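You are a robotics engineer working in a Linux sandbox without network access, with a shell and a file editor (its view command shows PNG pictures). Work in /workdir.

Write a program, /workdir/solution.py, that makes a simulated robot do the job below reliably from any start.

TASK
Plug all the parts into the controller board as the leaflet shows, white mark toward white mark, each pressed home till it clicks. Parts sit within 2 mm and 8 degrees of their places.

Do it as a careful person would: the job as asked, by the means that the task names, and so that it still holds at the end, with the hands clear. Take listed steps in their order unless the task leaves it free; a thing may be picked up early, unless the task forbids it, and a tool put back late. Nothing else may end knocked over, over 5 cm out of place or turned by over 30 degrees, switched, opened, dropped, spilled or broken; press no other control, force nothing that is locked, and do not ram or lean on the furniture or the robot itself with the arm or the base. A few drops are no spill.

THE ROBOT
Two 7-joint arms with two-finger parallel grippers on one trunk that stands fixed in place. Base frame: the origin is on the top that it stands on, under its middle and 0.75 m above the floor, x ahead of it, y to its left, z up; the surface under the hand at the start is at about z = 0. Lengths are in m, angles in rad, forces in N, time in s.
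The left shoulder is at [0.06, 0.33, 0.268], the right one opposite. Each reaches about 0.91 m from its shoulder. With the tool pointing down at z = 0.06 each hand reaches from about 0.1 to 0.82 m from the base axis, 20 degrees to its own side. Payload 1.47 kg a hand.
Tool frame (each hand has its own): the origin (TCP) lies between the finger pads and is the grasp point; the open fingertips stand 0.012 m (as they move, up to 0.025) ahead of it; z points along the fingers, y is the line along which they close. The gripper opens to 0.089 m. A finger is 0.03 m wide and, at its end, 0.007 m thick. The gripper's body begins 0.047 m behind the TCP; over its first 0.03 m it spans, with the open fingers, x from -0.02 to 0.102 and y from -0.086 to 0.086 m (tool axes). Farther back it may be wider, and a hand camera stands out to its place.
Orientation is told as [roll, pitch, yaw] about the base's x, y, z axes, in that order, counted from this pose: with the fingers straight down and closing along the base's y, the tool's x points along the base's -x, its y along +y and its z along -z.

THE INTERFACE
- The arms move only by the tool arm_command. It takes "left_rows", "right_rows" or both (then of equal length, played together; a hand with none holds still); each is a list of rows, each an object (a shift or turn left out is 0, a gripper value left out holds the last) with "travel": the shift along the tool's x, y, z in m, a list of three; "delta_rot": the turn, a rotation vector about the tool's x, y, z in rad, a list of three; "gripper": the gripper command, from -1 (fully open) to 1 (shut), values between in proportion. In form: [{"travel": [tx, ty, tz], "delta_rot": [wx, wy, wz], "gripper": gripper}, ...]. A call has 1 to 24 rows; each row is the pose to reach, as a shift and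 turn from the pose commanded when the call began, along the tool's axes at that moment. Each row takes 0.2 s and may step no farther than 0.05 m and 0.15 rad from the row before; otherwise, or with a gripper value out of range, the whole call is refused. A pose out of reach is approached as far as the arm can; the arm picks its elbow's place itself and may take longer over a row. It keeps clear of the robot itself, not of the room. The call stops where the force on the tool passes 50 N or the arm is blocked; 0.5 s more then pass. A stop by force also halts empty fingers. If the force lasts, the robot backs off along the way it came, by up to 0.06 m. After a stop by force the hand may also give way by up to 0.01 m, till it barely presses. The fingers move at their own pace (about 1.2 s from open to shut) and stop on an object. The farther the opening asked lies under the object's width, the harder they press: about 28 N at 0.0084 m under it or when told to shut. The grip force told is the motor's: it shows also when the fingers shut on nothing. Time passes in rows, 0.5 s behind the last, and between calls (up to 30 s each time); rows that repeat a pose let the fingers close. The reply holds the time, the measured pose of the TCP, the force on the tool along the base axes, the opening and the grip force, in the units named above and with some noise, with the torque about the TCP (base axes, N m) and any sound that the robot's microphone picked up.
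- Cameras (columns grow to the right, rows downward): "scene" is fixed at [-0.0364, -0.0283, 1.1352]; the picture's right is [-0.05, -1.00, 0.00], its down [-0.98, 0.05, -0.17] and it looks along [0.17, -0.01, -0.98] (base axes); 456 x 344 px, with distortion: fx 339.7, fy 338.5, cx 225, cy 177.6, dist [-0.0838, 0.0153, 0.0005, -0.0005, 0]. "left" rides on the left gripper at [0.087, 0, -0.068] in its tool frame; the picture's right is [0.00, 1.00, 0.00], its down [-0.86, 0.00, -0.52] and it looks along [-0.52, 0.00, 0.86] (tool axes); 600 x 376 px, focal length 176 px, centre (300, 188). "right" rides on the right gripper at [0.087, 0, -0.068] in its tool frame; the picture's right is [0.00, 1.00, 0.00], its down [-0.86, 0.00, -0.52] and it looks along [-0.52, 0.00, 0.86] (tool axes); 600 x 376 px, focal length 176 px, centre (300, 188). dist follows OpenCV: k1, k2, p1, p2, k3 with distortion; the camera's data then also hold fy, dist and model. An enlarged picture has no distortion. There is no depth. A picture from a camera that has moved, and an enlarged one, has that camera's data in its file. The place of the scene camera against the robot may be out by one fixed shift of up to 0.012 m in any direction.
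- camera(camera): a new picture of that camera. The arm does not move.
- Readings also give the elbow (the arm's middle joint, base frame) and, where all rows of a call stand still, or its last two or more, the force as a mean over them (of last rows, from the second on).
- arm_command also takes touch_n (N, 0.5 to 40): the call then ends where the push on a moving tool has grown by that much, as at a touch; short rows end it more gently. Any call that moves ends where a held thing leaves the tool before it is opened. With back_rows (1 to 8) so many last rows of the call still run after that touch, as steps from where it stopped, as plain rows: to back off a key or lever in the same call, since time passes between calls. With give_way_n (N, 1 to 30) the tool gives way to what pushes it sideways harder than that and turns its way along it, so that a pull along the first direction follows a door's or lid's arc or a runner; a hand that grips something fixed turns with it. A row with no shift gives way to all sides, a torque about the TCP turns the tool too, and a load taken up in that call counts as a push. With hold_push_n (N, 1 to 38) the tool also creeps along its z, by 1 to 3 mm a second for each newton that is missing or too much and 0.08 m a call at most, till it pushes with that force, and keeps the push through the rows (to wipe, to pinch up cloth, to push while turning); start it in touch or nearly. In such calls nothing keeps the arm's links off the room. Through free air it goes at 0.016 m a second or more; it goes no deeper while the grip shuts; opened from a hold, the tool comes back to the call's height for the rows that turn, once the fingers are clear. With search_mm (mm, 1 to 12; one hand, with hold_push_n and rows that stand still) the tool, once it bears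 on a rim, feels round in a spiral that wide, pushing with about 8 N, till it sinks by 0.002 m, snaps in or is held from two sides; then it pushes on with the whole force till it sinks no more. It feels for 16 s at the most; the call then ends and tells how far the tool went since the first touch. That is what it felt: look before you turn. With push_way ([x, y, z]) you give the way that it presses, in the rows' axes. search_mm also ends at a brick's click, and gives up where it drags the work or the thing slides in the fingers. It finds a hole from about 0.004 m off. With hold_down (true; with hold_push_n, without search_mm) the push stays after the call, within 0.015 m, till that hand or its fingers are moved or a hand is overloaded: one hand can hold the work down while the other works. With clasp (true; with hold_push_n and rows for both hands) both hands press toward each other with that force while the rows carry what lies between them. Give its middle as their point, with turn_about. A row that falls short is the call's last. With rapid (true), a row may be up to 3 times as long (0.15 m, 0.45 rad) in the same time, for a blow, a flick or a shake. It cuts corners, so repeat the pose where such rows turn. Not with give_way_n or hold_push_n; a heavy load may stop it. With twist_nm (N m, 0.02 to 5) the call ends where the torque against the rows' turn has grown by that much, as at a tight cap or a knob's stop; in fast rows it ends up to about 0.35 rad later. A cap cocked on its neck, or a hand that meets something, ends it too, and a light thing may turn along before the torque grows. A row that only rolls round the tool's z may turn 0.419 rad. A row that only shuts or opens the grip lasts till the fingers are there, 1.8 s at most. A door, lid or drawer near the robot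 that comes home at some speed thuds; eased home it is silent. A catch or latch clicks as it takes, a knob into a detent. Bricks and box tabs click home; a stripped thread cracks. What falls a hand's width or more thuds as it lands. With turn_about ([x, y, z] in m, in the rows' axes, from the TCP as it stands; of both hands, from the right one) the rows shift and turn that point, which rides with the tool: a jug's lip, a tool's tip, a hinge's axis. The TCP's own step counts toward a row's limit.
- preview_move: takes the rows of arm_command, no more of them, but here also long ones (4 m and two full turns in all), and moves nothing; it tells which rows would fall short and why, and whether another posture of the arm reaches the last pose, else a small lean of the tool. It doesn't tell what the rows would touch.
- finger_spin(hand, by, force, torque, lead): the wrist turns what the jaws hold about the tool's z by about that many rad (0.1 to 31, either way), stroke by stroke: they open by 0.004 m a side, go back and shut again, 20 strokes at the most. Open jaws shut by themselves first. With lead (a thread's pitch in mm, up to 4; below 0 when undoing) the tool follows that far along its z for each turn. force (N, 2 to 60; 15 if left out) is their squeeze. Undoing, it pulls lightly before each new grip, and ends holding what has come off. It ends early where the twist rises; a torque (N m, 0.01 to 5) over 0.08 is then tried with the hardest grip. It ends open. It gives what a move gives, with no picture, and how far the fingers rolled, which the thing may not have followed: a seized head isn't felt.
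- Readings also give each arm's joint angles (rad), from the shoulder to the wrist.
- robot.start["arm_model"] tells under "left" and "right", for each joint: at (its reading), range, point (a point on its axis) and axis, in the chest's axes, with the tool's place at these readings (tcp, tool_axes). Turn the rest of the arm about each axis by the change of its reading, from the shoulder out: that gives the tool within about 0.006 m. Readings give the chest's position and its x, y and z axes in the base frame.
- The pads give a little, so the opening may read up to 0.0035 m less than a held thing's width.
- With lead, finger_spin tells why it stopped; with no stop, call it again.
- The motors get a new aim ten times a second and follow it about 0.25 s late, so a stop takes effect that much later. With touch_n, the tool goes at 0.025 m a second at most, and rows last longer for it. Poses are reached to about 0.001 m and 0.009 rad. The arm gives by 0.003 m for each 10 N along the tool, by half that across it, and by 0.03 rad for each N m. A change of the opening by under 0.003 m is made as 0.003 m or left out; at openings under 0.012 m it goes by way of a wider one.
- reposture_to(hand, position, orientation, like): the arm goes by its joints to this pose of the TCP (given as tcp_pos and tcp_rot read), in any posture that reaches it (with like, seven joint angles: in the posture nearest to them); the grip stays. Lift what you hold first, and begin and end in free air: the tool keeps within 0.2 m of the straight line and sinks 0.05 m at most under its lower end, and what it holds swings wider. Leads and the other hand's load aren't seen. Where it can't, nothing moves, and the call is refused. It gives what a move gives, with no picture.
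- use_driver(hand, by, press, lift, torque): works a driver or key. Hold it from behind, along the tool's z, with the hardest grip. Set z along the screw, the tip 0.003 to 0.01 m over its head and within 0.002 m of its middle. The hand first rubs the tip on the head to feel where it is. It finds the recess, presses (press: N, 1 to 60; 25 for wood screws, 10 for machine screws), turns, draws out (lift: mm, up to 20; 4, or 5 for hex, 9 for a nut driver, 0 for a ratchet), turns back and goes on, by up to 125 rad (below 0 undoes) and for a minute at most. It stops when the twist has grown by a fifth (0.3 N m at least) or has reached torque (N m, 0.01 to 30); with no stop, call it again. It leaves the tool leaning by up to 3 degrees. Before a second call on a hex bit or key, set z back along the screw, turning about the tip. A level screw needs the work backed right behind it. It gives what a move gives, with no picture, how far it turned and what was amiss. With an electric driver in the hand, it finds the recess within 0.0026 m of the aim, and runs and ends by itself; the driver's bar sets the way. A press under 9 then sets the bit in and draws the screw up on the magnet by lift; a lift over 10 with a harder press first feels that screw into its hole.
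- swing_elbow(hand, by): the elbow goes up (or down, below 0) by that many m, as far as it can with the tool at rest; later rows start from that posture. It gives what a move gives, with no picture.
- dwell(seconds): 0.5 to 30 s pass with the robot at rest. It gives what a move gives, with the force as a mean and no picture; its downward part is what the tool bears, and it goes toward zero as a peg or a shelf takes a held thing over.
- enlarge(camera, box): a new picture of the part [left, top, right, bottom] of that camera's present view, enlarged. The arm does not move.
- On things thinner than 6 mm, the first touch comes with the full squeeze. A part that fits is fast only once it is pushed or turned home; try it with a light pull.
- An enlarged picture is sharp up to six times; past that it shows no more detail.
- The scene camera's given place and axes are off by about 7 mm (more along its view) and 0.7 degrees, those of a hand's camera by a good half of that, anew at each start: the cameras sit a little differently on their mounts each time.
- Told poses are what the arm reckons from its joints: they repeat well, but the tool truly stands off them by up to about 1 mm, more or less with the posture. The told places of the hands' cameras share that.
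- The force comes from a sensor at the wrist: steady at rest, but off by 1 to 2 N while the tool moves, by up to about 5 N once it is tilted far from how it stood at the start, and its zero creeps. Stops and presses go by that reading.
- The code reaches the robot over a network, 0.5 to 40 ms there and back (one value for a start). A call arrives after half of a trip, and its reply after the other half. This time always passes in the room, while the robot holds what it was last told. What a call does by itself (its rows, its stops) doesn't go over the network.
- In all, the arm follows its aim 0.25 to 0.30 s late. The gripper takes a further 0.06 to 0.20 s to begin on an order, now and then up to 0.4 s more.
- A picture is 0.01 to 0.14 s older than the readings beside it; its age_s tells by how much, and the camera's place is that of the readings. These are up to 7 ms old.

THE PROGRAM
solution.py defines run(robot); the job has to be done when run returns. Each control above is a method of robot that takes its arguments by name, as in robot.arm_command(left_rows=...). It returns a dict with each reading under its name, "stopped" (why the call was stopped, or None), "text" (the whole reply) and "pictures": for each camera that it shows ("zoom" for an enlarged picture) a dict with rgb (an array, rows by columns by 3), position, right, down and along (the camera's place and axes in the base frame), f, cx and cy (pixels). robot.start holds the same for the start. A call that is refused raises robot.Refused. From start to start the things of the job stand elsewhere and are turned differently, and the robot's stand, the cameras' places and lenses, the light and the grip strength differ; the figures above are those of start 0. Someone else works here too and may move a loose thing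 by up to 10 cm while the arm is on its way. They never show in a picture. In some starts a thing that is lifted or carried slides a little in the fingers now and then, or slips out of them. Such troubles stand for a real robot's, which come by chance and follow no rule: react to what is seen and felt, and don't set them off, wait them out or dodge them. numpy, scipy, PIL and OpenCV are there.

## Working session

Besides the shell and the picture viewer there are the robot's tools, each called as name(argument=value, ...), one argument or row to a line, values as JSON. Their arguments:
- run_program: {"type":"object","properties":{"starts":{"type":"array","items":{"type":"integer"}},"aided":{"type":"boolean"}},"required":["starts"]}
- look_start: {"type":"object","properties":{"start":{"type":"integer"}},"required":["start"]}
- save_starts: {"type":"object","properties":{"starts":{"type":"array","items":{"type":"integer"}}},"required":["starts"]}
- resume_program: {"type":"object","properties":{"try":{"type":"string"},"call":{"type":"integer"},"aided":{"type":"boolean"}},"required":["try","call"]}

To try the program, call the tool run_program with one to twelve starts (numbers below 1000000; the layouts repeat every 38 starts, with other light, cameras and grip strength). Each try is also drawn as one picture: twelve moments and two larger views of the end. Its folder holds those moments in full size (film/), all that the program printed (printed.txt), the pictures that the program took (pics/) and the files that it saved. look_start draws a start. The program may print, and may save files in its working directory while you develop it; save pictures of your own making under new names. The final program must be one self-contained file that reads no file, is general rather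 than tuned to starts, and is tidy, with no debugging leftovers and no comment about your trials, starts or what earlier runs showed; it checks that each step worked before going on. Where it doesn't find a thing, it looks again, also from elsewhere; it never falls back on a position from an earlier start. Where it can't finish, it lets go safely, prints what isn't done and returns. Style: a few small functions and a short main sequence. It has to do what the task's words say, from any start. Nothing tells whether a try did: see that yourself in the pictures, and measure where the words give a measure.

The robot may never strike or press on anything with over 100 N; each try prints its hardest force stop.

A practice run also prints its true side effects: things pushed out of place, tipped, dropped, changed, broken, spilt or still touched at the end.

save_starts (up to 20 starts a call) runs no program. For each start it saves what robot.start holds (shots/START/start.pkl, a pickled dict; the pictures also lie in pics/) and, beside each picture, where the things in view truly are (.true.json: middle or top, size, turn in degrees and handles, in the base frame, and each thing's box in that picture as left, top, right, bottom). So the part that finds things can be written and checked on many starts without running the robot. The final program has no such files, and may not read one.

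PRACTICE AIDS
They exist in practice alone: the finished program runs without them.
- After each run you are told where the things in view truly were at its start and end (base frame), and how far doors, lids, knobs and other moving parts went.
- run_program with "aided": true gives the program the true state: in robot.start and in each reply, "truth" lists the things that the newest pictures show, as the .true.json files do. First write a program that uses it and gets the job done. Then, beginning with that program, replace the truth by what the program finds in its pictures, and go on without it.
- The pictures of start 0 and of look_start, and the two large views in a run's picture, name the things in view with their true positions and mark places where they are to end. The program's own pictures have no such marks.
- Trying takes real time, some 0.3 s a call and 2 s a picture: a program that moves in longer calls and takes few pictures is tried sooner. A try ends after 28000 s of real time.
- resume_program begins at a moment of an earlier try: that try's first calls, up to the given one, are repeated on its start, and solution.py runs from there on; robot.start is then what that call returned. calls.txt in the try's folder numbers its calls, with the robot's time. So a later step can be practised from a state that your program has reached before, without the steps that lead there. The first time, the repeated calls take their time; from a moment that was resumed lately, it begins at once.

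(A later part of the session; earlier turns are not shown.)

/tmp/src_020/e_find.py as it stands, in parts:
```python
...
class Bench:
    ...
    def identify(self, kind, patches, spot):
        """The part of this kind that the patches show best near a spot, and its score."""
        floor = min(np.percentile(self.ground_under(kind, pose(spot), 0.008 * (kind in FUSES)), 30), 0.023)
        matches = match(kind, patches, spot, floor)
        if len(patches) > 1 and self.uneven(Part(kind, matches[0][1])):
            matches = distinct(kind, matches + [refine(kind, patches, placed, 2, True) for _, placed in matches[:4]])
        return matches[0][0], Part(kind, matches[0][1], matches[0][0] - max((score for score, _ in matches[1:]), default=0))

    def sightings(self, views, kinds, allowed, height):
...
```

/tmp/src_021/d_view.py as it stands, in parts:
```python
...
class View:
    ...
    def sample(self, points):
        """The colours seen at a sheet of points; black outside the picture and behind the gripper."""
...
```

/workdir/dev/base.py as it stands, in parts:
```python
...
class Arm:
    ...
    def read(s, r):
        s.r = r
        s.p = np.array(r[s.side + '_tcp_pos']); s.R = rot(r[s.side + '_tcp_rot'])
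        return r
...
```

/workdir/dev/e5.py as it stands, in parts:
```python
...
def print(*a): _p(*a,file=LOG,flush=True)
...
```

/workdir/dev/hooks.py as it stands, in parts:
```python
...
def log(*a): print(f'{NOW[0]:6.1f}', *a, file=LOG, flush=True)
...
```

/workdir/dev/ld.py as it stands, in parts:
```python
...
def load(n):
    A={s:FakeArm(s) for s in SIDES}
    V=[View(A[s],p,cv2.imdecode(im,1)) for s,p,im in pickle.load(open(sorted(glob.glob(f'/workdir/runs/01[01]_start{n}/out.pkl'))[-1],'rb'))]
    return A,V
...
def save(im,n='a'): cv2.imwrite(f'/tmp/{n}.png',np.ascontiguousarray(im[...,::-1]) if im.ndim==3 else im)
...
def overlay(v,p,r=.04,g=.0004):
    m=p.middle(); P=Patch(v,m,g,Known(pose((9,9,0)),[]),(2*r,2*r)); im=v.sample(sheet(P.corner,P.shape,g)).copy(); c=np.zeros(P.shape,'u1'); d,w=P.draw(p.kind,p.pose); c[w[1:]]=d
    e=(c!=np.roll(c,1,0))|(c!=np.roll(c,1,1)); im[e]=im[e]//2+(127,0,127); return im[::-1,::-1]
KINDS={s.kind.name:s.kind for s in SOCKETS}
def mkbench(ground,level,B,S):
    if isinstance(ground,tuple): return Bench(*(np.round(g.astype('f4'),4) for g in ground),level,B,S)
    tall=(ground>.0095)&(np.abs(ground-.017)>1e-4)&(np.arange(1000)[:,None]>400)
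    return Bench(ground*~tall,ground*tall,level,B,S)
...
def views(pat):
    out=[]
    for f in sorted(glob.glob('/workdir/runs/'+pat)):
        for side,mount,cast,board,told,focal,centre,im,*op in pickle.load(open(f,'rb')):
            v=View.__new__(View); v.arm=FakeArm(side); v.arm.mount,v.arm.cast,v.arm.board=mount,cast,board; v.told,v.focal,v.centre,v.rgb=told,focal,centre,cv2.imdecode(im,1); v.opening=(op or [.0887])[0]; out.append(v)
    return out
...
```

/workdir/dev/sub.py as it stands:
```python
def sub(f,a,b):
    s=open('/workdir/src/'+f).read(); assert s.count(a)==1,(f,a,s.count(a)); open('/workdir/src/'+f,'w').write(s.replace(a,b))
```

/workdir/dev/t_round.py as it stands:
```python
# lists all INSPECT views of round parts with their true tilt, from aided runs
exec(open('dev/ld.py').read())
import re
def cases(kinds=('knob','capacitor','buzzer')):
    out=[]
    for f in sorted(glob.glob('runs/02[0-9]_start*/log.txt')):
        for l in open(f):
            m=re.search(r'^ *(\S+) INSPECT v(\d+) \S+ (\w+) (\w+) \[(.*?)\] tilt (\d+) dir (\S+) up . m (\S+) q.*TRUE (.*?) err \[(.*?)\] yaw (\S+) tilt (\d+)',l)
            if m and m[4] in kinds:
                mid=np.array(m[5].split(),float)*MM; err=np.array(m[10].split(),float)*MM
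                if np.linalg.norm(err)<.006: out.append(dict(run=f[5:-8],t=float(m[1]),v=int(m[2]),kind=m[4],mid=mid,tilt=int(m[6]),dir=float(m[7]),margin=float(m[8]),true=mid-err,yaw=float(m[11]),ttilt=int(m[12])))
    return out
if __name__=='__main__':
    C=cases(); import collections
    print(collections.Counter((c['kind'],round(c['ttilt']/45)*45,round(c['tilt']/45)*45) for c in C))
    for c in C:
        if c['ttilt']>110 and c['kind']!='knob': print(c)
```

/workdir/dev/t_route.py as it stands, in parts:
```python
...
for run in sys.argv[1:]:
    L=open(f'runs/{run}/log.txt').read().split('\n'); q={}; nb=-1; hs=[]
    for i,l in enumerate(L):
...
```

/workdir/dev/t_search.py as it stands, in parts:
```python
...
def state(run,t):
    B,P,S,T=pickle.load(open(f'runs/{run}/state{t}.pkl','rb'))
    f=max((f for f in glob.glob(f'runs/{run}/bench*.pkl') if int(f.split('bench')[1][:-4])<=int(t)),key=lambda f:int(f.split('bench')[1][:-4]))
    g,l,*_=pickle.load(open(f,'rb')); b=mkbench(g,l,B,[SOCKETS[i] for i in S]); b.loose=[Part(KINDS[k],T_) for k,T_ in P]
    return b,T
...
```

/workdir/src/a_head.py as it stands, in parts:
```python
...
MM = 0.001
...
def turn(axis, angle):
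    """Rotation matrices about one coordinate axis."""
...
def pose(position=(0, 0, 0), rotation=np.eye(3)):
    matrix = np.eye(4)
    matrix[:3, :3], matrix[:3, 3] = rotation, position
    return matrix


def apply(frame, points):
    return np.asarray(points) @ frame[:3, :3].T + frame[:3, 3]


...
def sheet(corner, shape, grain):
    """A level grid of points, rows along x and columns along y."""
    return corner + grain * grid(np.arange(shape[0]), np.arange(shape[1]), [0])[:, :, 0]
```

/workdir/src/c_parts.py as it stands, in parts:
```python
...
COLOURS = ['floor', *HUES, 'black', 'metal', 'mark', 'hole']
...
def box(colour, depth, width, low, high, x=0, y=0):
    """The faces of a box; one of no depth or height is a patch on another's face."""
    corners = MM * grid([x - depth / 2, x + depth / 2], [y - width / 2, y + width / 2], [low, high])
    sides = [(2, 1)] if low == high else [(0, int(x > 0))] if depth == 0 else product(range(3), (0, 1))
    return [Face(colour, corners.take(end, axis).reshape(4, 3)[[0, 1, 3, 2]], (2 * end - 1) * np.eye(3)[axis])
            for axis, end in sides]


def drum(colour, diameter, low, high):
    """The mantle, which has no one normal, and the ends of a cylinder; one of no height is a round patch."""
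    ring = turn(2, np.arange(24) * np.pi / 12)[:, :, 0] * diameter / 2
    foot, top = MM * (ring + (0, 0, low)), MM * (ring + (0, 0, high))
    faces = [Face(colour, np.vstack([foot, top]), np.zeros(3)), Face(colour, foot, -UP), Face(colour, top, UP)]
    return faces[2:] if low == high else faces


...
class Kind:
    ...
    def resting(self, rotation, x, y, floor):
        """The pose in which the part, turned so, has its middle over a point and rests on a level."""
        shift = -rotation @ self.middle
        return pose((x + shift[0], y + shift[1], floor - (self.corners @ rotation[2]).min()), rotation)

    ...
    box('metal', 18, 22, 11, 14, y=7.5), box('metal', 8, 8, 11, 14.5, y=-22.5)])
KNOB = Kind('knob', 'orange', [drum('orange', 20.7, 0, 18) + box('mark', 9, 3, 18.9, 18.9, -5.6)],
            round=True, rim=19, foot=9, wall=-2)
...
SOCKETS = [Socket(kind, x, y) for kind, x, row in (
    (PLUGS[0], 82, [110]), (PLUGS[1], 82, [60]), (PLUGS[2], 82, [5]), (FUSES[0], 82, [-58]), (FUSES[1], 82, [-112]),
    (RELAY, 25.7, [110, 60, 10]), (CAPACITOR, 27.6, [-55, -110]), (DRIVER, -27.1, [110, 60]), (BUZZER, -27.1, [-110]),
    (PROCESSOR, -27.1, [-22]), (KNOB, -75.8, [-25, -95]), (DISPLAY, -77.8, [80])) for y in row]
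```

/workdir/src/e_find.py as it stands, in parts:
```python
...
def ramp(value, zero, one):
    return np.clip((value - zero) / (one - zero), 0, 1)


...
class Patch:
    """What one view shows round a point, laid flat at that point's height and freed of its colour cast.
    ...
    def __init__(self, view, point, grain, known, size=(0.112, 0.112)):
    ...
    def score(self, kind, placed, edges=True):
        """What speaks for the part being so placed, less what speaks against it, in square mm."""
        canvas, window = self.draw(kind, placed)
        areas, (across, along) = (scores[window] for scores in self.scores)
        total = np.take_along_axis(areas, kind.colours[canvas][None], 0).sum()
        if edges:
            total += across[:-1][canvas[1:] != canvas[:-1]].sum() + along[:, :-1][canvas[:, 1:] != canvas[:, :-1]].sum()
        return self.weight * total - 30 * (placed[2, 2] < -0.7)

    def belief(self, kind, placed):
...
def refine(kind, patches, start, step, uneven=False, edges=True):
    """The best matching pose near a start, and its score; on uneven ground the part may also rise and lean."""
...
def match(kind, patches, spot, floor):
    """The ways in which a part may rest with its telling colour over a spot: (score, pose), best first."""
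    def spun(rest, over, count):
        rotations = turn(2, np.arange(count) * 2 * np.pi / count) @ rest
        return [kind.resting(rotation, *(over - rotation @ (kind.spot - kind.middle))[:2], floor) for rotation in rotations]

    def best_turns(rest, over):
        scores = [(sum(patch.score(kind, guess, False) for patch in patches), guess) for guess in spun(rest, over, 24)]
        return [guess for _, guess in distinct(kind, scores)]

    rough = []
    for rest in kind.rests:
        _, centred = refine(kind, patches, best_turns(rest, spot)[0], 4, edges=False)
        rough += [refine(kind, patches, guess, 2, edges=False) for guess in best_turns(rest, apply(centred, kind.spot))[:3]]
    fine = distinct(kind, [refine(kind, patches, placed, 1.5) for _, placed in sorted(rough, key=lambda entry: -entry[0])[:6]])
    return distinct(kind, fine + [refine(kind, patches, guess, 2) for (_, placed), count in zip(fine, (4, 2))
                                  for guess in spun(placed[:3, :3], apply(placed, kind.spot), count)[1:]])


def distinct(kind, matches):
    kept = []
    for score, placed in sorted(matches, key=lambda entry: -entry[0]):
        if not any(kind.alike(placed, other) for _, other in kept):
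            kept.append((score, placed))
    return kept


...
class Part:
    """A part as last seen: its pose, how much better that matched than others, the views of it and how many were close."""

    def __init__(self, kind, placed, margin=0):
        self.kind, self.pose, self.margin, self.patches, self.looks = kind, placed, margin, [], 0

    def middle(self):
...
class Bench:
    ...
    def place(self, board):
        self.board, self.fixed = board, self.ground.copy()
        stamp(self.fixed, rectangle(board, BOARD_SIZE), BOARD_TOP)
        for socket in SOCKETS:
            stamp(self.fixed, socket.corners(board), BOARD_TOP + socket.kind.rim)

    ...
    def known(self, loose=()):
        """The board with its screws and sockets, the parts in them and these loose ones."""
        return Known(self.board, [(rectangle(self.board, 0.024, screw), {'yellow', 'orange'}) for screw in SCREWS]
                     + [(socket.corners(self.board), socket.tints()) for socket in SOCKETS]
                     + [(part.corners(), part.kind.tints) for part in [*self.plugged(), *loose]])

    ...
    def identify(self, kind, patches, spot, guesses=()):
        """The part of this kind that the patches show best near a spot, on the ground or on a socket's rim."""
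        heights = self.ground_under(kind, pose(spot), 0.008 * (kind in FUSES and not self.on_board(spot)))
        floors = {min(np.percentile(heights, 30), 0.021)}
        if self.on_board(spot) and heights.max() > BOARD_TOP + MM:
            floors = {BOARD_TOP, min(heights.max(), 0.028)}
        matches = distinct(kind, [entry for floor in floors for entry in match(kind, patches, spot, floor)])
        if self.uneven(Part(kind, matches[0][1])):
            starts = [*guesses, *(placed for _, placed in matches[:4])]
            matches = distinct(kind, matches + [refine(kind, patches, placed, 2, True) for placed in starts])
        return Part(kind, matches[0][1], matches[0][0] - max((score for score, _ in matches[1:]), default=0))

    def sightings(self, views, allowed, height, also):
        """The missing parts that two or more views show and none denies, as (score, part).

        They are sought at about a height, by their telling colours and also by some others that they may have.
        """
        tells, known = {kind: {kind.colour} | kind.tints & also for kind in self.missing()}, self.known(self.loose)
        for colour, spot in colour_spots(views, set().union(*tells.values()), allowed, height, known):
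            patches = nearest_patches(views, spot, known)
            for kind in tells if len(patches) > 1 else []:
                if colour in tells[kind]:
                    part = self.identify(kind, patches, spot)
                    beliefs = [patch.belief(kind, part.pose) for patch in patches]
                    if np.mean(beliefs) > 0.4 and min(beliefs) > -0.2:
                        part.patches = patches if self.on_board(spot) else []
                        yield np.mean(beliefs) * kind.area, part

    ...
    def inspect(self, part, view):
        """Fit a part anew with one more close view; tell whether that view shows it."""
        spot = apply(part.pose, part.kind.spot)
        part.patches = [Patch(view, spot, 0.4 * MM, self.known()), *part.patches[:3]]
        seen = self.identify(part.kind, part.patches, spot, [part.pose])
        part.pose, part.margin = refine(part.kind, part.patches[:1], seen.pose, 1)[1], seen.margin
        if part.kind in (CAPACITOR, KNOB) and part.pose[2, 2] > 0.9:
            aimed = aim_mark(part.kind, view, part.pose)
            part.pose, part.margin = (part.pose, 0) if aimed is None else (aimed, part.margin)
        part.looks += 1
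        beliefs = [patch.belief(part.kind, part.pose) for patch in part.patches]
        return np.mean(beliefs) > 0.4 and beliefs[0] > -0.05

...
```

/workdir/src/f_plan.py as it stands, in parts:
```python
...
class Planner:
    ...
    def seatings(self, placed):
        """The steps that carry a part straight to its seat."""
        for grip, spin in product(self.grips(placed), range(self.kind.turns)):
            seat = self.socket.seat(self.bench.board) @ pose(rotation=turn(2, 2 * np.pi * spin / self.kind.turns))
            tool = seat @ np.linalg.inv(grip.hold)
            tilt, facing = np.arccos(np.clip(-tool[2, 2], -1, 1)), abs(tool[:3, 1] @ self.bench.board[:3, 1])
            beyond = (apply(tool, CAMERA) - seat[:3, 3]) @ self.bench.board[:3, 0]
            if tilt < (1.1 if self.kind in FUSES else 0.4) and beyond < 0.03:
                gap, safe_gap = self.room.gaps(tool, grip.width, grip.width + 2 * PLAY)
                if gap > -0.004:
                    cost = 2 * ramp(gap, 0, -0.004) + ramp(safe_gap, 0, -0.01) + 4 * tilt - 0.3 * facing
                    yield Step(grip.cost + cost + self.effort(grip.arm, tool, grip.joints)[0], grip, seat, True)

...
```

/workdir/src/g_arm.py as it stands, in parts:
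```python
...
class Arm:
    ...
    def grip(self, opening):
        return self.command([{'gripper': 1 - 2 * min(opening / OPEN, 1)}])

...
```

```bash
cd /workdir && cat > dev/t_show.py <<'E'
exec(open('dev/t_round.py').read().split("if __name__")[0])
C=cases()
def tile(c,r=.022,g=.0002):
    v=views(f"{c['run']}/v{c['v']:03}_part.pkl")[0]
    im=v.sample(sheet(c['mid']-(r,r,0),(int(2*r/g),)*2,g))[::-1,::-1].copy()
    cv2.putText(im,f"{c['run'][4:]} v{c['v']} {c['ttilt']}/{c['tilt']}",(2,12),0,.42,(255,255,0)); return im
def mosaic(T,n=6):
    while len(T)%n: T.append(0*T[0])
    save(np.vstack([np.hstack(T[i:i+n]) for i in range(0,len(T),n)]))
if __name__=='__main__':
    S=[c for c in C if c['kind']=='buzzer' and c['ttilt']>45]+[c for c in C if c['kind']=='capacitor' and c['ttilt']>135]+[c for c in C if c['kind']=='knob' and 45<c['ttilt']<170]+[c for c in C if c['kind']=='knob' and c['ttilt']>170][:2]
    mosaic([tile(c) for c in S])
E
timeout 100 python dev/t_show.py
```

```text
(no output)
```

View /tmp/a.png

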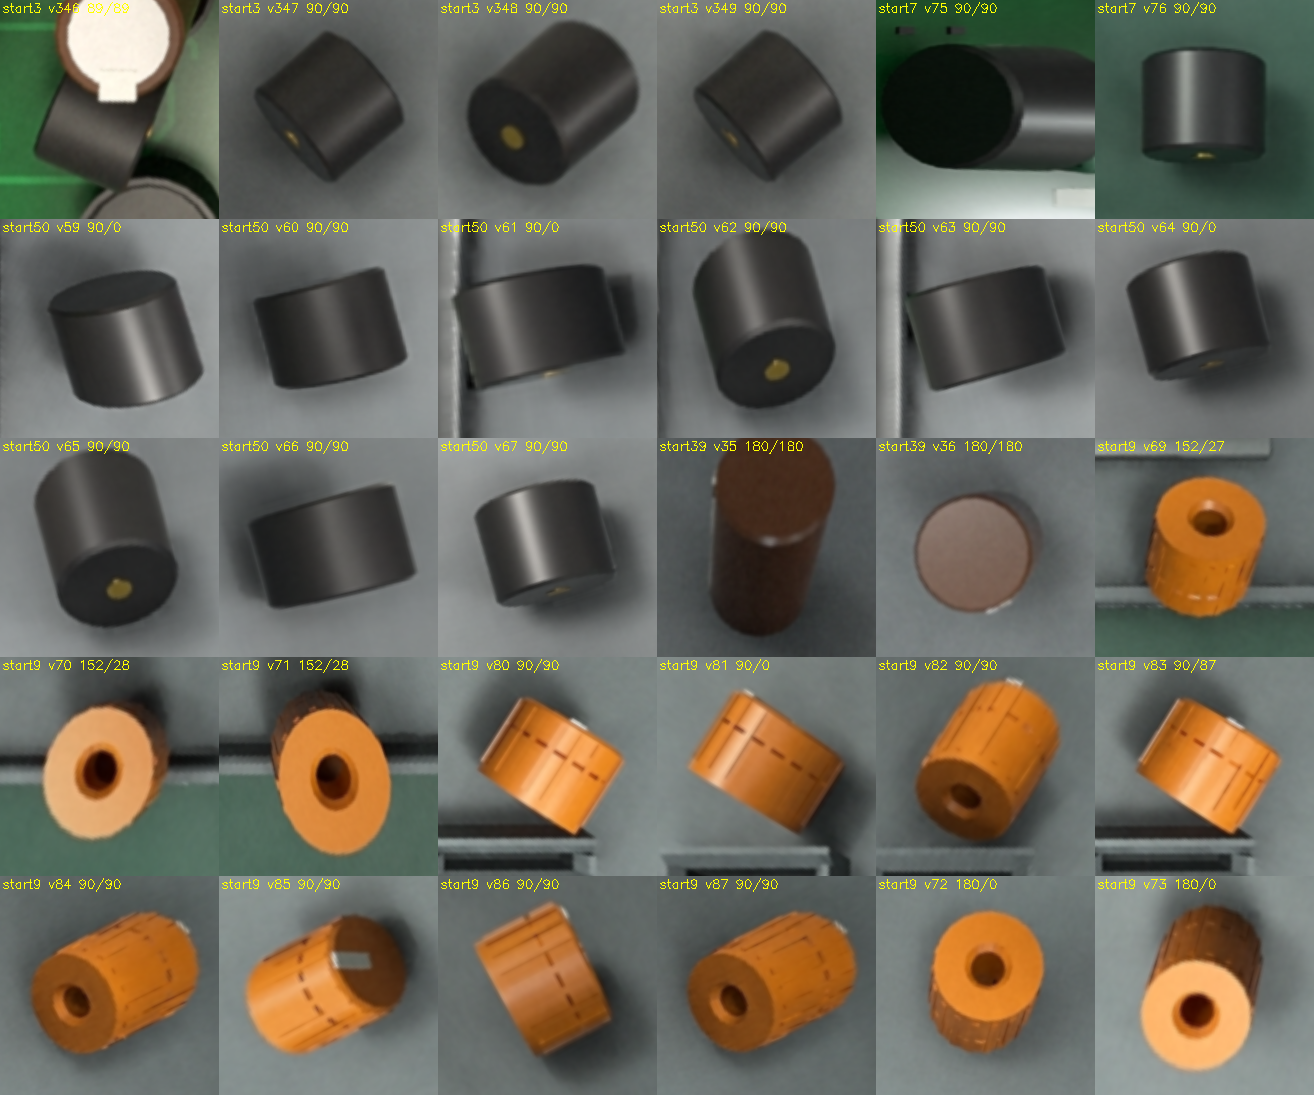

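```bash
cd /workdir && python - <<'E'
exec(open('dev/sub.py').read())
sub('c_parts.py', "    return faces[2:] if low == high else faces\n", "    return faces if low < high else [faces[1 + (high > 0)]]\n")
sub('c_parts.py', "drum('orange', 20.7, 0, 18) + box(", "drum('orange', 20.7, 0, 18) + drum('hole', 7, 0, 0) + box(")
sub('f_plan.py', "cost = 2 * ramp(gap, 0, -0.004) + ramp(safe_gap, 0, -0.01) + 4 * tilt - 0.3 * facing\n",
 "cost = 2 * ramp(gap, 0, -0.004) + ramp(safe_gap, 0, -0.01) + 4 * tilt - 0.3 * facing + 2 * (grip.width > 0.04)\n")
E
cat > dev/t_replay.py <<'E'
# replays runs of close views: t_replay.py kinds filter [prior]
exec(open('dev/t_round.py').read().split("if __name__")[0])
import os
def bench_at(run,t):
    f=max((f for f in glob.glob(f'runs/{run}/bench*.pkl') if int(f.split('bench')[1][:-4])<=t),key=lambda f:int(f.split('bench')[1][:-4]))
    g,l,B,P,*S=pickle.load(open(f,'rb')); n=sum(1 for x in open(f'runs/{run}/log.txt') if 'FILLED' in x and 'True' in x and float(x.split()[0])<t)
    return mkbench(g,l,B,SOCKETS[:n])
def groups(C):
    G=[]
    for c in C:
        if G and G[-1][-1]['run']==c['run'] and G[-1][-1]['kind']==c['kind'] and np.linalg.norm(G[-1][-1]['true']-c['true'])<.001 and G[-1][-1]['ttilt']==c['ttilt']: G[-1].append(c)
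        else: G.append([c])
    return G
def replay(g):
    c=g[0]; b=bench_at(c['run'],c['t']); k=KINDS[c['kind']]; R=turn(2,np.radians(c['dir']))@turn(1,np.radians(c['tilt'])*(c['tilt']>45))
    p=Part(k,pose(c['mid']-R@k.middle,R)); out=[]
    for c in g[:4]:
        v=views(f"{c['run']}/v{c['v']:03}_part.pkl")[0]
        if v.arm.board is not None: b.place(v.arm.board)
        ok=b.inspect(p,v); T=p.pose; d=T[:3,0] if T[2,2]>.7 else T[:3,2]
        out.append((ok,np.degrees(np.arccos(np.clip(T[2,2],-1,1))),np.degrees(np.arctan2(d[1],d[0])),p.margin))
    return out
if __name__=='__main__':
    if len(sys.argv)>3: exec(sys.argv[3])
    for g in groups(cases(sys.argv[1].split(','))):
        c=g[0]
        if eval(sys.argv[2]):
            try: print(c['run'],c['v'],c['kind'],'true',c['ttilt'],c['yaw']+90,'|',' | '.join(f"{'' if o[0] else 'NO '}{o[1]:.0f} {o[2]:.0f} m{o[3]:.0f}" for o in replay(g)),flush=True)
            except Exception as e: print(c['run'],c['v'],'ERR',repr(e))
E
timeout 500 python dev/t_replay.py knob,buzzer "c['ttilt']>20"
```

```text
022_start3 346 buzzer true 89 248.0 | 88 -111 m14
022_start3 347 buzzer true 90 130.0 | 90 131 m20 | 90 130 m28 | 90 129 m22
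022_start7 75 buzzer true 90 89.0 | 90 -94 m24
022_start7 76 buzzer true 90 0.0 | 90 180 m30
025_start50 59 buzzer true 90 197.0 | 0 96 m65
025_start50 60 buzzer true 90 195.0 | 90 15 m8 | 0 101 m16 | 90 -164 m11 | 0 4 m33
025_start50 64 buzzer true 90 195.0 | 0 98 m19 | 90 -164 m20 | 90 -163 m14 | 90 -166 m14
026_start9 69 knob true 152 -29.0 | 159 -176 m33 | 154 -177 m126 | 154 180 m126
026_start9 72 knob true 180 -63.0 | 180 97 m72 | 0 -160 m0 | 0 130 m0 | 180 7 m6
026_start9 80 knob true 90 -33.0 | 0 172 m0 | 90 152 m6 | 90 -32 m11 | 90 -39 m5
026_start9 84 knob true 90 -63.0 | 90 -63 m37 | 90 -62 m16 | 90 -62 m13 | 90 -62 m21
026_start9 88 knob true 180 20.0 | 180 9 m58 | 0 133 m0 | 0 80 m0 | 180 101 m7
026_start9 98 knob true 180 22.0 | 180 93 m58 | 0 46 m0 | 0 153 m0 | 0 146 m0
026_start9 103 knob true 180 24.0 | 180 8 m61 | 0 -137 m0 | 0 -137 m0 | 0 -138 m0
026_start9 108 knob true 180 26.0 | 180 97 m52 | 180 102 m5 | 180 171 m1 | 180 -100 m13
```

```bash
cd /workdir && cat > dev/t_single.py <<'E'
# single-view scores of the four rests of a round part, around the true pose
exec(open('dev/t_replay.py').read().split("if __name__=='__main__':\n    if len")[0])
def scores(c):
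    b=bench_at(c['run'],c['t']); k=KINDS[c['kind']]; v=views(f"{c['run']}/v{c['v']:03}_part.pkl")[0]
    if v.arm.board is not None: b.place(v.arm.board)
    P=Patch(v,c['mid'],.4*MM,b.known()); M=match(k,[P],c['mid'],c['true'][2]-(k.size[2]/2 if abs(c['ttilt']-90)>45 else k.size[0]/2))
    out={}
    for s,T in M:
        key='up' if T[2,2]>.7 else 'down' if T[2,2]<-.7 else 'lieA' if T[:2,2]@[np.cos(np.radians(c['yaw']+90)),np.sin(np.radians(c['yaw']+90))]>.8 else 'lieB' if T[:2,2]@[np.cos(np.radians(c['yaw']+90)),np.sin(np.radians(c['yaw']+90))]<-.8 else 'lieX'
        out.setdefault(key,s+30*(key=='down'))
    return out,P
if __name__=='__main__':
    if len(sys.argv)>3: exec(sys.argv[3])
    for c in cases(sys.argv[1].split(',')):
        if eval(sys.argv[2]):
            o,P=scores(c); top=max(o.values()); print(c['run'],c['v'],c['kind'],'true',c['ttilt'],f'top {top:.0f}',{k:round(s-top) for k,s in o.items()},flush=True)
E
timeout 500 python dev/t_single.py knob,buzzer "c['ttilt']>20 and c['v']<92 or c['ttilt']>20 and c['kind']=='buzzer' or c['run']>'026'  and c['ttilt']<20"
```

```text
022_start3 346 buzzer true 89 top 298 {'lieA': 0, 'lieB': -9, 'up': -81, 'lieX': -92, 'down': -100}
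022_start3 347 buzzer true 90 top 644 {'lieA': 0, 'lieB': -21, 'down': -76, 'up': -126, 'lieX': -133}
022_start3 348 buzzer true 90 top 762 {'lieA': 0, 'lieB': -33, 'down': -54, 'up': -91, 'lieX': -224}
022_start3 349 buzzer true 90 top 654 {'lieA': 0, 'lieB': -14, 'down': -76, 'up': -110, 'lieX': -132}
022_start7 75 buzzer true 90 top 410 {'lieB': 0, 'lieA': -24, 'up': -57, 'lieX': -75, 'down': -46}
022_start7 76 buzzer true 90 top 447 {'lieB': 0, 'lieA': -27, 'up': -150, 'lieX': -151, 'down': -137}
025_start50 59 buzzer true 90 top 627 {'up': 0, 'down': -17, 'lieA': -64, 'lieB': -72}
025_start50 60 buzzer true 90 top 665 {'lieB': 0, 'lieA': -2, 'lieX': -25, 'up': -47, 'down': -55}
025_start50 61 buzzer true 90 top 568 {'up': 0, 'lieX': -1, 'lieB': -31, 'down': -12, 'lieA': -48}
025_start50 62 buzzer true 90 top 716 {'lieA': 0, 'lieB': -26, 'up': -98, 'down': -100, 'lieX': -145}
025_start50 63 buzzer true 90 top 628 {'up': 0, 'lieX': -1, 'lieA': -27, 'lieB': -32, 'down': -11}
025_start50 64 buzzer true 90 top 535 {'up': 0, 'lieB': -18, 'lieA': -31, 'down': -19}
025_start50 65 buzzer true 90 top 750 {'lieA': 0, 'lieB': -29, 'up': -73, 'down': -59, 'lieX': -224}
025_start50 66 buzzer true 90 top 632 {'lieX': 0, 'up': -28, 'down': -24, 'lieA': -63, 'lieB': -118}
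025_start50 67 buzzer true 90 top 528 {'up': 0, 'lieB': -25, 'lieA': -35, 'down': -19}
026_start13 52 buzzer true 0 top 824 {'up': 0, 'down': -89, 'lieX': -168}
026_start13 56 knob true 0 top 735 {'up': 0, 'lieA': -186, 'lieB': -197}
026_start13 58 knob true 0 top 749 {'up': 0, 'lieA': -205, 'lieB': -209}
026_start15 53 buzzer true 0 top 787 {'up': 0, 'down': -43, 'lieX': -84}
026_start15 62 knob true 0 top 788 {'up': 0, 'lieB': -182, 'lieA': -190}
026_start18 54 buzzer true 0 top 800 {'up': 0, 'down': -75, 'lieX': -154}
026_start18 61 knob true 0 top 749 {'up': 0, 'lieA': -209, 'lieB': -219}
026_start24 48 buzzer true 0 top 653 {'up': 0, 'down': -105, 'lieX': -256}
026_start24 52 knob true 0 top 719 {'up': 0, 'lieA': -201, 'lieB': -210}
026_start26 45 buzzer true 0 top 536 {'up': 0, 'down': -94, 'lieX': -160}
026_start26 46 buzzer true 0 top 789 {'up': 0, 'down': -82, 'lieX': -133}
026_start26 50 knob true 0 top 774 {'up': 0, 'lieA': -202, 'lieB': -207}
026_start6 62 buzzer true 0 top 604 {'up': 0, 'down': -103, 'lieB': -186, 'lieA': -212}
026_start6 63 buzzer true 0 top 393 {'up': 0, 'lieB': -131, 'lieA': -140, 'lieX': -143, 'down': -132}
026_start6 67 knob true 0 top 730 {'up': 0, 'lieA': -184, 'lieB': -202}
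026_start8 92 buzzer true 0 top 794 {'up': 0, 'down': -50, 'lieA': -130, 'lieB': -149}
026_start8 96 knob true 0 top 765 {'up': 0, 'lieA': -207, 'lieB': -207}
026_start8 102 knob true 0 top 565 {'up': 0, 'lieB': -114, 'lieA': -115}
026_start8 103 knob true 0 top 770 {'up': 0, 'lieA': -151, 'lieB': -159}
026_start8 104 knob true 0 top 763 {'up': 0, 'lieB': -193, 'lieA': -195}
026_start9 59 buzzer true 0 top 354 {'up': 0, 'lieA': -142, 'lieB': -146, 'lieX': -149, 'down': -191}
026_start9 65 knob true 0 top 781 {'up': 0, 'lieA': -169, 'lieB': -174}
026_start9 69 knob true 152 top 644 {'down': 0, 'lieB': -34, 'lieA': -36, 'lieX': -66, 'up': -70}
026_start9 70 knob true 152 top 620 {'down': 0, 'up': -78, 'lieB': -105, 'lieA': -128}
026_start9 71 knob true 152 top 619 {'down': 0, 'lieX': -72, 'up': -75}
026_start9 72 knob true 180 top 793 {'down': 0, 'up': -104, 'lieX': -183}
026_start9 73 knob true 180 top 810 {'down': 0, 'up': -82, 'lieX': -190}
026_start9 74 knob true 180 top 823 {'down': 0, 'up': -78, 'lieX': -194}
026_start9 75 knob true 180 top 819 {'down': 0, 'up': -96, 'lieB': -239}
026_start9 80 knob true 90 top 597 {'up': 0, 'lieX': -30}
026_start9 81 knob true 90 top 601 {'lieB': 0, 'lieA': -16, 'up': -60, 'lieX': -98}
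026_start9 82 knob true 90 top 749 {'lieA': 0, 'lieB': -42, 'up': -76, 'lieX': -200}
026_start9 83 knob true 90 top 630 {'lieB': 0, 'lieA': -16, 'up': -27, 'lieX': -77}
026_start9 84 knob true 90 top 750 {'lieA': 0, 'lieB': -36, 'up': -92, 'lieX': -214}
026_start9 85 knob true 90 top 733 {'up': 0, 'lieA': -55, 'lieB': -63}
026_start9 86 knob true 90 top 597 {'lieB': 0, 'up': -40, 'lieA': -54, 'lieX': -77}
026_start9 87 knob true 90 top 743 {'lieA': 0, 'lieB': -39, 'up': -89, 'lieX': -196}
026_start9 88 knob true 180 top 807 {'down': 0, 'up': -91, 'lieX': -151}
026_start9 89 knob true 180 top 800 {'down': 0, 'up': -72, 'lieX': -185}
026_start9 90 knob true 180 top 812 {'down': 0, 'up': -75, 'lieA': -161, 'lieB': -163}
026_start9 91 knob true 180 top 809 {'down': 0, 'up': -73, 'lieA': -204, 'lieB': -209}
```

```bash
cd /workdir && cat > dev/t_joint.py <<'E'
exec(open('dev/t_replay.py').read().split("if __name__=='__main__':\n    if len")[0])
def hyps(c,k):
    a=np.radians(c['yaw']+90); fl=c['true'][2]-(k.size[2]/2 if abs(c['ttilt']-90)>45 else k.size[0]/2)
    H={'up':[turn(2,y) for y in np.arange(8)*np.pi/4],'down':[turn(1,np.pi)],'lieA':[turn(2,a)@turn(1,np.pi/2)@turn(2,r) for r in np.arange(4)*np.pi/2],'lieB':[turn(2,a+np.pi)@turn(1,np.pi/2)@turn(2,r) for r in np.arange(4)*np.pi/2]}
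    return {n:[k.resting(R,*c['mid'][:2],fl) for R in Rs] for n,Rs in H.items()}
for g in groups(cases(sys.argv[1].split(','))):
    c=g[0]
    if not eval(sys.argv[2]) or len(g)<2: continue
    b=bench_at(c['run'],c['t']); k=KINDS[c['kind']]; P=[]
    for d in g[:4]:
        v=views(f"{d['run']}/v{d['v']:03}_part.pkl")[0]
        if v.arm.board is not None: b.place(v.arm.board)
        P.append(Patch(v,c['mid'],.4*MM,b.known()))
    J={n:max((refine(k,P,T,2) for T in Ts),key=lambda e:e[0]) for n,Ts in hyps(c,k).items()}
    I={n:np.mean([refine(k,[p],T,1)[0] for p in P])+30*(n=='down') for n,(s,T) in J.items()}
    J={n:s+30*(n=='down') for n,(s,T) in J.items()}
    print(c['run'],c['v'],c['kind'],c['ttilt'],len(P),'joint',{n:round(s-max(J.values())) for n,s in J.items()},'each',{n:round(s-max(I.values())) for n,s in I.items()},round(max(I.values())-max(J.values())),flush=True)
E
timeout 500 python dev/t_joint.py knob,buzzer "c['ttilt']>20 or c['run']>'026'"
```

```text
022_start3 347 buzzer 90 3 joint {'up': -123, 'down': -85, 'lieA': 0, 'lieB': -24} each {'up': -108, 'down': -69, 'lieA': 0, 'lieB': -22} 7
025_start50 60 buzzer 90 4 joint {'up': -35, 'down': -39, 'lieA': 0, 'lieB': -6} each {'up': -51, 'down': -54, 'lieA': 0, 'lieB': -10} 34
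025_start50 64 buzzer 90 4 joint {'up': -48, 'down': -44, 'lieA': 0, 'lieB': -11} each {'up': -42, 'down': -41, 'lieA': 0, 'lieB': -11} 44
026_start26 45 buzzer 0 2 joint {'up': 0, 'down': -80, 'lieA': -219, 'lieB': -219} each {'up': 0, 'down': -83, 'lieA': -204, 'lieB': -203} 58
026_start6 62 buzzer 0 2 joint {'up': 0, 'down': -70, 'lieA': -238, 'lieB': -284} each {'up': 0, 'down': -89, 'lieA': -176, 'lieB': -188} 56
026_start8 102 knob 0 3 joint {'up': 0, 'down': -130, 'lieA': -185, 'lieB': -176} each {'up': 0, 'down': -114, 'lieA': -163, 'lieB': -151} 19
026_start9 69 knob 152 3 joint {'up': -67, 'down': 0, 'lieA': -116, 'lieB': -126} each {'up': -80, 'down': 0, 'lieA': -75, 'lieB': -84} 23
026_start9 72 knob 180 4 joint {'up': -46, 'down': 0, 'lieA': -217, 'lieB': -216} each {'up': -93, 'down': 0, 'lieA': -237, 'lieB': -243} 58
026_start9 80 knob 90 4 joint {'up': -5, 'down': -60, 'lieA': 0, 'lieB': -12} each {'up': -24, 'down': -78, 'lieA': 0, 'lieB': -5} 30
026_start9 84 knob 90 4 joint {'up': -10, 'down': -62, 'lieA': 0, 'lieB': -30} each {'up': -54, 'down': -99, 'lieA': 0, 'lieB': -28} 55
026_start9 88 knob 180 4 joint {'up': -57, 'down': 0, 'lieA': -205, 'lieB': -208} each {'up': -88, 'down': 0, 'lieA': -227, 'lieB': -227} 39
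026_start9 98 knob 180 4 joint {'up': -41, 'down': 0, 'lieA': -246, 'lieB': -244} each {'up': -87, 'down': 0, 'lieA': -268, 'lieB': -270} 56
026_start9 103 knob 180 4 joint {'up': -46, 'down': 0, 'lieA': -210, 'lieB': -208} each {'up': -79, 'down': 0, 'lieA': -222, 'lieB': -221} 39
026_start9 108 knob 180 4 joint {'up': -61, 'down': 0, 'lieA': -209, 'lieB': -213} each {'up': -102, 'down': 0, 'lieA': -231, 'lieB': -230} 50
```

```bash
cd /workdir && cat > /tmp/q.py <<'E'
exec(open('dev/t_round.py').read().split("if __name__")[0])
C=[c for c in cases(('knob','capacitor')) if c['ttilt']<10 and c['tilt']<20]
e=np.array([(c['dir']-c['yaw']-90+180)%360-180 for c in C]); m=np.array([c['margin'] for c in C])
print(len(C),np.percentile(np.abs(e[m>0]),[50,90,99,100]))
for c,x in zip(C,e):
    if c['margin']<30 or abs(x)>3: print(c['run'],c['v'],c['kind'],c['margin'],x)
E
timeout 100 python /tmp/q.py
```

```text
172 [0.   2.   4.33 6.  ]
022_start21 120 knob 111.0 -4.0
022_start3 324 capacitor 112.0 -4.0
022_start7 96 knob 103.0 6.0
023_start7 10 knob 97.0 5.0
024_start66 43 capacitor 0.0 -1.0
024_start66 45 capacitor 0.0 2.0
026_start8 77 capacitor 23.0 0.0
026_start8 78 capacitor 18.0 0.0
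026_start8 79 capacitor 17.0 0.0
026_start8 80 capacitor 29.0 0.0
026_start8 83 capacitor 0.0 -2.0
026_start8 102 knob 0.0 1.0
```

```bash
cd /workdir && python - <<'E'
exec(open('dev/sub.py').read())
sub('e_find.py', '''        """What speaks for the part being so placed, less what speaks against it, in square mm."""
''', '''        """What speaks for the part being so placed, less what speaks against it, in square mm.

        A coarse patch may miss the marks on a part's top, so it favours the part being the right way up.
        """
''')
sub('e_find.py', "        return self.weight * total - 30 * (placed[2, 2] < -0.7)\n", "        return self.weight * total - 30 * (placed[2, 2] < -0.7 and self.grain > 0.5 * MM)\n")
sub('e_find.py', """    rough = []
    for rest in kind.rests:
        _, centred = refine(kind, patches, best_turns(rest, spot)[0], 4, edges=False)
        rough += [refine(kind, patches, guess, 2, edges=False) for guess in best_turns(rest, apply(centred, kind.spot))[:3]]
    fine = distinct(kind, [refine(kind, patches, placed, 1.5) for _, placed in sorted(rough, key=lambda entry: -entry[0])[:6]])
""", """    rough = []
    for rest in kind.rests:
        _, centred = refine(kind, patches, best_turns(rest, spot)[0], 4, edges=False)
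        rough += [refine(kind, patches, guess, 2, edges=False) for guess in best_turns(rest, apply(centred, kind.spot))[:3]]
    rough = sorted(rough, key=lambda entry: -entry[0])[:None if kind.round else 6]
    fine = distinct(kind, [refine(kind, patches, placed, 1.5) for _, placed in rough])
""")
sub('e_find.py', """        return Part(kind, matches[0][1], matches[0][0] - max((score for score, _ in matches[1:]), default=0))
""", """        return matches
""")
sub('e_find.py', '''        """The part of this kind that the patches show best near a spot, on the ground or on a socket's rim."""''',
 '''        """How a part of this kind may rest near a spot, on the ground or on a socket's rim: (score, pose), best first."""''')
sub('e_find.py', "part = self.identify(kind, patches, spot)\n", "part = Part(kind, self.identify(kind, patches, spot)[0][1])\n")
sub('e_find.py', """        seen = self.identify(part.kind, part.patches, spot, [part.pose])
        part.pose, part.margin = refine(part.kind, part.patches[:1], seen.pose, 1)[1], seen.margin
""", """        fits = [[refine(part.kind, [patch], placed, 1) for patch in part.patches]
                for _, placed in self.identify(part.kind, part.patches, spot, [part.pose])[:6]]
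        (best, part.pose), *others = distinct(part.kind, [(np.mean([score for score, _ in fit]), fit[0][1]) for fit in fits])
        part.margin = best - max((score for score, _ in others), default=0)
""")
sub('e_find.py', """    def __init__(self, kind, placed, margin=0):
        self.kind, self.pose, self.margin, self.patches, self.looks = kind, placed, margin, [], 0
""", """    def __init__(self, kind, placed):
        self.kind, self.pose, self.margin, self.patches, self.looks = kind, placed, 0, [], 0
""")
E
timeout 500 python dev/t_replay.py knob,buzzer "c['ttilt']>20 or c['run']>'026_start2'"; ls runs/022_start7 | grep -v pkl; grep -h -i knob runs/022_start7/*.txt | grep -v INSPECT | tail -5 | cut -c1-200
```

```text
022_start3 346 buzzer true 89 248.0 | 88 -111 m15
022_start3 347 buzzer true 90 130.0 | 90 131 m21 | 90 130 m27 | 90 129 m25
022_start7 75 buzzer true 90 89.0 | 90 -94 m24
022_start7 76 buzzer true 90 0.0 | 90 180 m31
025_start50 59 buzzer true 90 197.0 | 0 96 m40
025_start50 60 buzzer true 90 195.0 | 90 15 m7 | 0 101 m7 | 90 -164 m11 | 0 4 m4
025_start50 64 buzzer true 90 195.0 | 0 98 m21 | 90 -164 m24 | 90 -163 m12 | 90 -166 m15
026_start24 48 buzzer true 0 83.0 | 0 98 m106
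026_start24 52 knob true 0 22.0 | 0 23 m145
026_start26 45 buzzer true 0 179.0 | 0 96 m97 | 0 97 m86
026_start26 50 knob true 0 0.0 | 0 -0 m147
026_start6 62 buzzer true 0 21.0 | 0 99 m99 | 0 9 m88
026_start6 67 knob true 0 49.0 | 0 49 m137
026_start8 92 buzzer true 0 -1.0 | 0 101 m51
026_start8 96 knob true 0 152.0 | 0 151 m133
026_start8 102 knob true 0 204.0 | 0 -154 m0 | 0 -155 m84 | 0 -156 m95
026_start9 59 buzzer true 0 -34.0 | 0 2 m152
026_start9 65 knob true 0 144.0 | 0 144 m124
026_start9 69 knob true 152 -29.0 | 159 -176 m61 | 154 -177 m107 | 154 180 m102
026_start9 72 knob true 180 -63.0 | 180 97 m101 | 180 7 m94 | 180 101 m97 | 180 102 m98
026_start9 80 knob true 90 -33.0 | 0 172 m0 | 90 152 m24 | 90 -32 m18 | 90 -39 m3
026_start9 84 knob true 90 -63.0 | 90 -63 m37 | 90 -62 m18 | 90 122 m4 | 90 -62 m18
026_start9 88 knob true 180 20.0 | 180 9 m88 | 180 5 m89 | 180 -3 m90 | 180 12 m88
026_start9 98 knob true 180 22.0 | 180 93 m88 | 180 99 m93 | 180 -14 m91 | 180 4 m86
026_start9 103 knob true 180 24.0 | 180 8 m91 | 180 100 m97 | 180 97 m85 | 180 179 m81
026_start9 108 knob true 180 26.0 | 180 97 m83 | 180 102 m95 | 180 171 m92 | 180 -100 m96
calls.txt
film
film.png
log.txt
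pics
printed.txt
solution.py
3381.4 PLAN 0.7s knob left c 6.0 w 20.7 ([362.8  55.3  36.7] tilt -0 yaw 62) -> SEAT ([ 256.6 -268.6   57.7] tilt -0 yaw 30)
3399.0 PLAN 0.8s knob left c 4.0 w 20.7 ([361.8  56.3  36.7] tilt -0 yaw 74) -> SEAT ([ 256.6 -268.6   57.7] tilt -0 yaw 30)
3399.0 TAKE knob
3427.4 FILLED knob True
the knob did not go in
```

```bash
cd /workdir && cat > /tmp/q.py <<'E'
exec(open('dev/t_replay.py').read().split("if __name__=='__main__':\n    if len")[0])
exec('def hyps'+open('dev/t_joint.py').read().split('def hyps')[1].split('for g in')[0])
T=[]
for c in cases(('buzzer','knob')):
    if (c['run'],c['v']) in [('025_start50',59),('025_start50',61),('025_start50',66),('026_start9',80),('026_start9',85)]:
        b=bench_at(c['run'],c['t']); k=KINDS[c['kind']]; v=views(f"{c['run']}/v{c['v']:03}_part.pkl")[0]; P=Patch(v,c['mid'],.4*MM,b.known())
        J={n:max((refine(k,[P],T_,2) for T_ in Ts),key=lambda e:e[0]) for n,Ts in hyps(c,k).items()}
        row=[]
        for n in ('up','lieA','lieB'):
            s,pl=J[n]; im=overlay(v,Part(k,pl),.026,.0002).copy(); cv2.putText(im,f"{c['v']} {n} {s:.0f} area {P.score(k,pl,False):.0f}",(2,12),0,.45,(255,255,0)); row.append(im)
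        for name in (k.colour,'mark'):
            a=P.scores[0][COLOURS.index(name)][75:205,75:205][::-1,::-1]; row.append(cv2.resize(np.uint8(np.clip(128+a*90,0,255)),(260,260))[...,None].repeat(3,2))
        T.append(np.hstack(row))
save(np.vstack(T))
E
timeout 200 python /tmp/q.py
```

```text
(no output)
```

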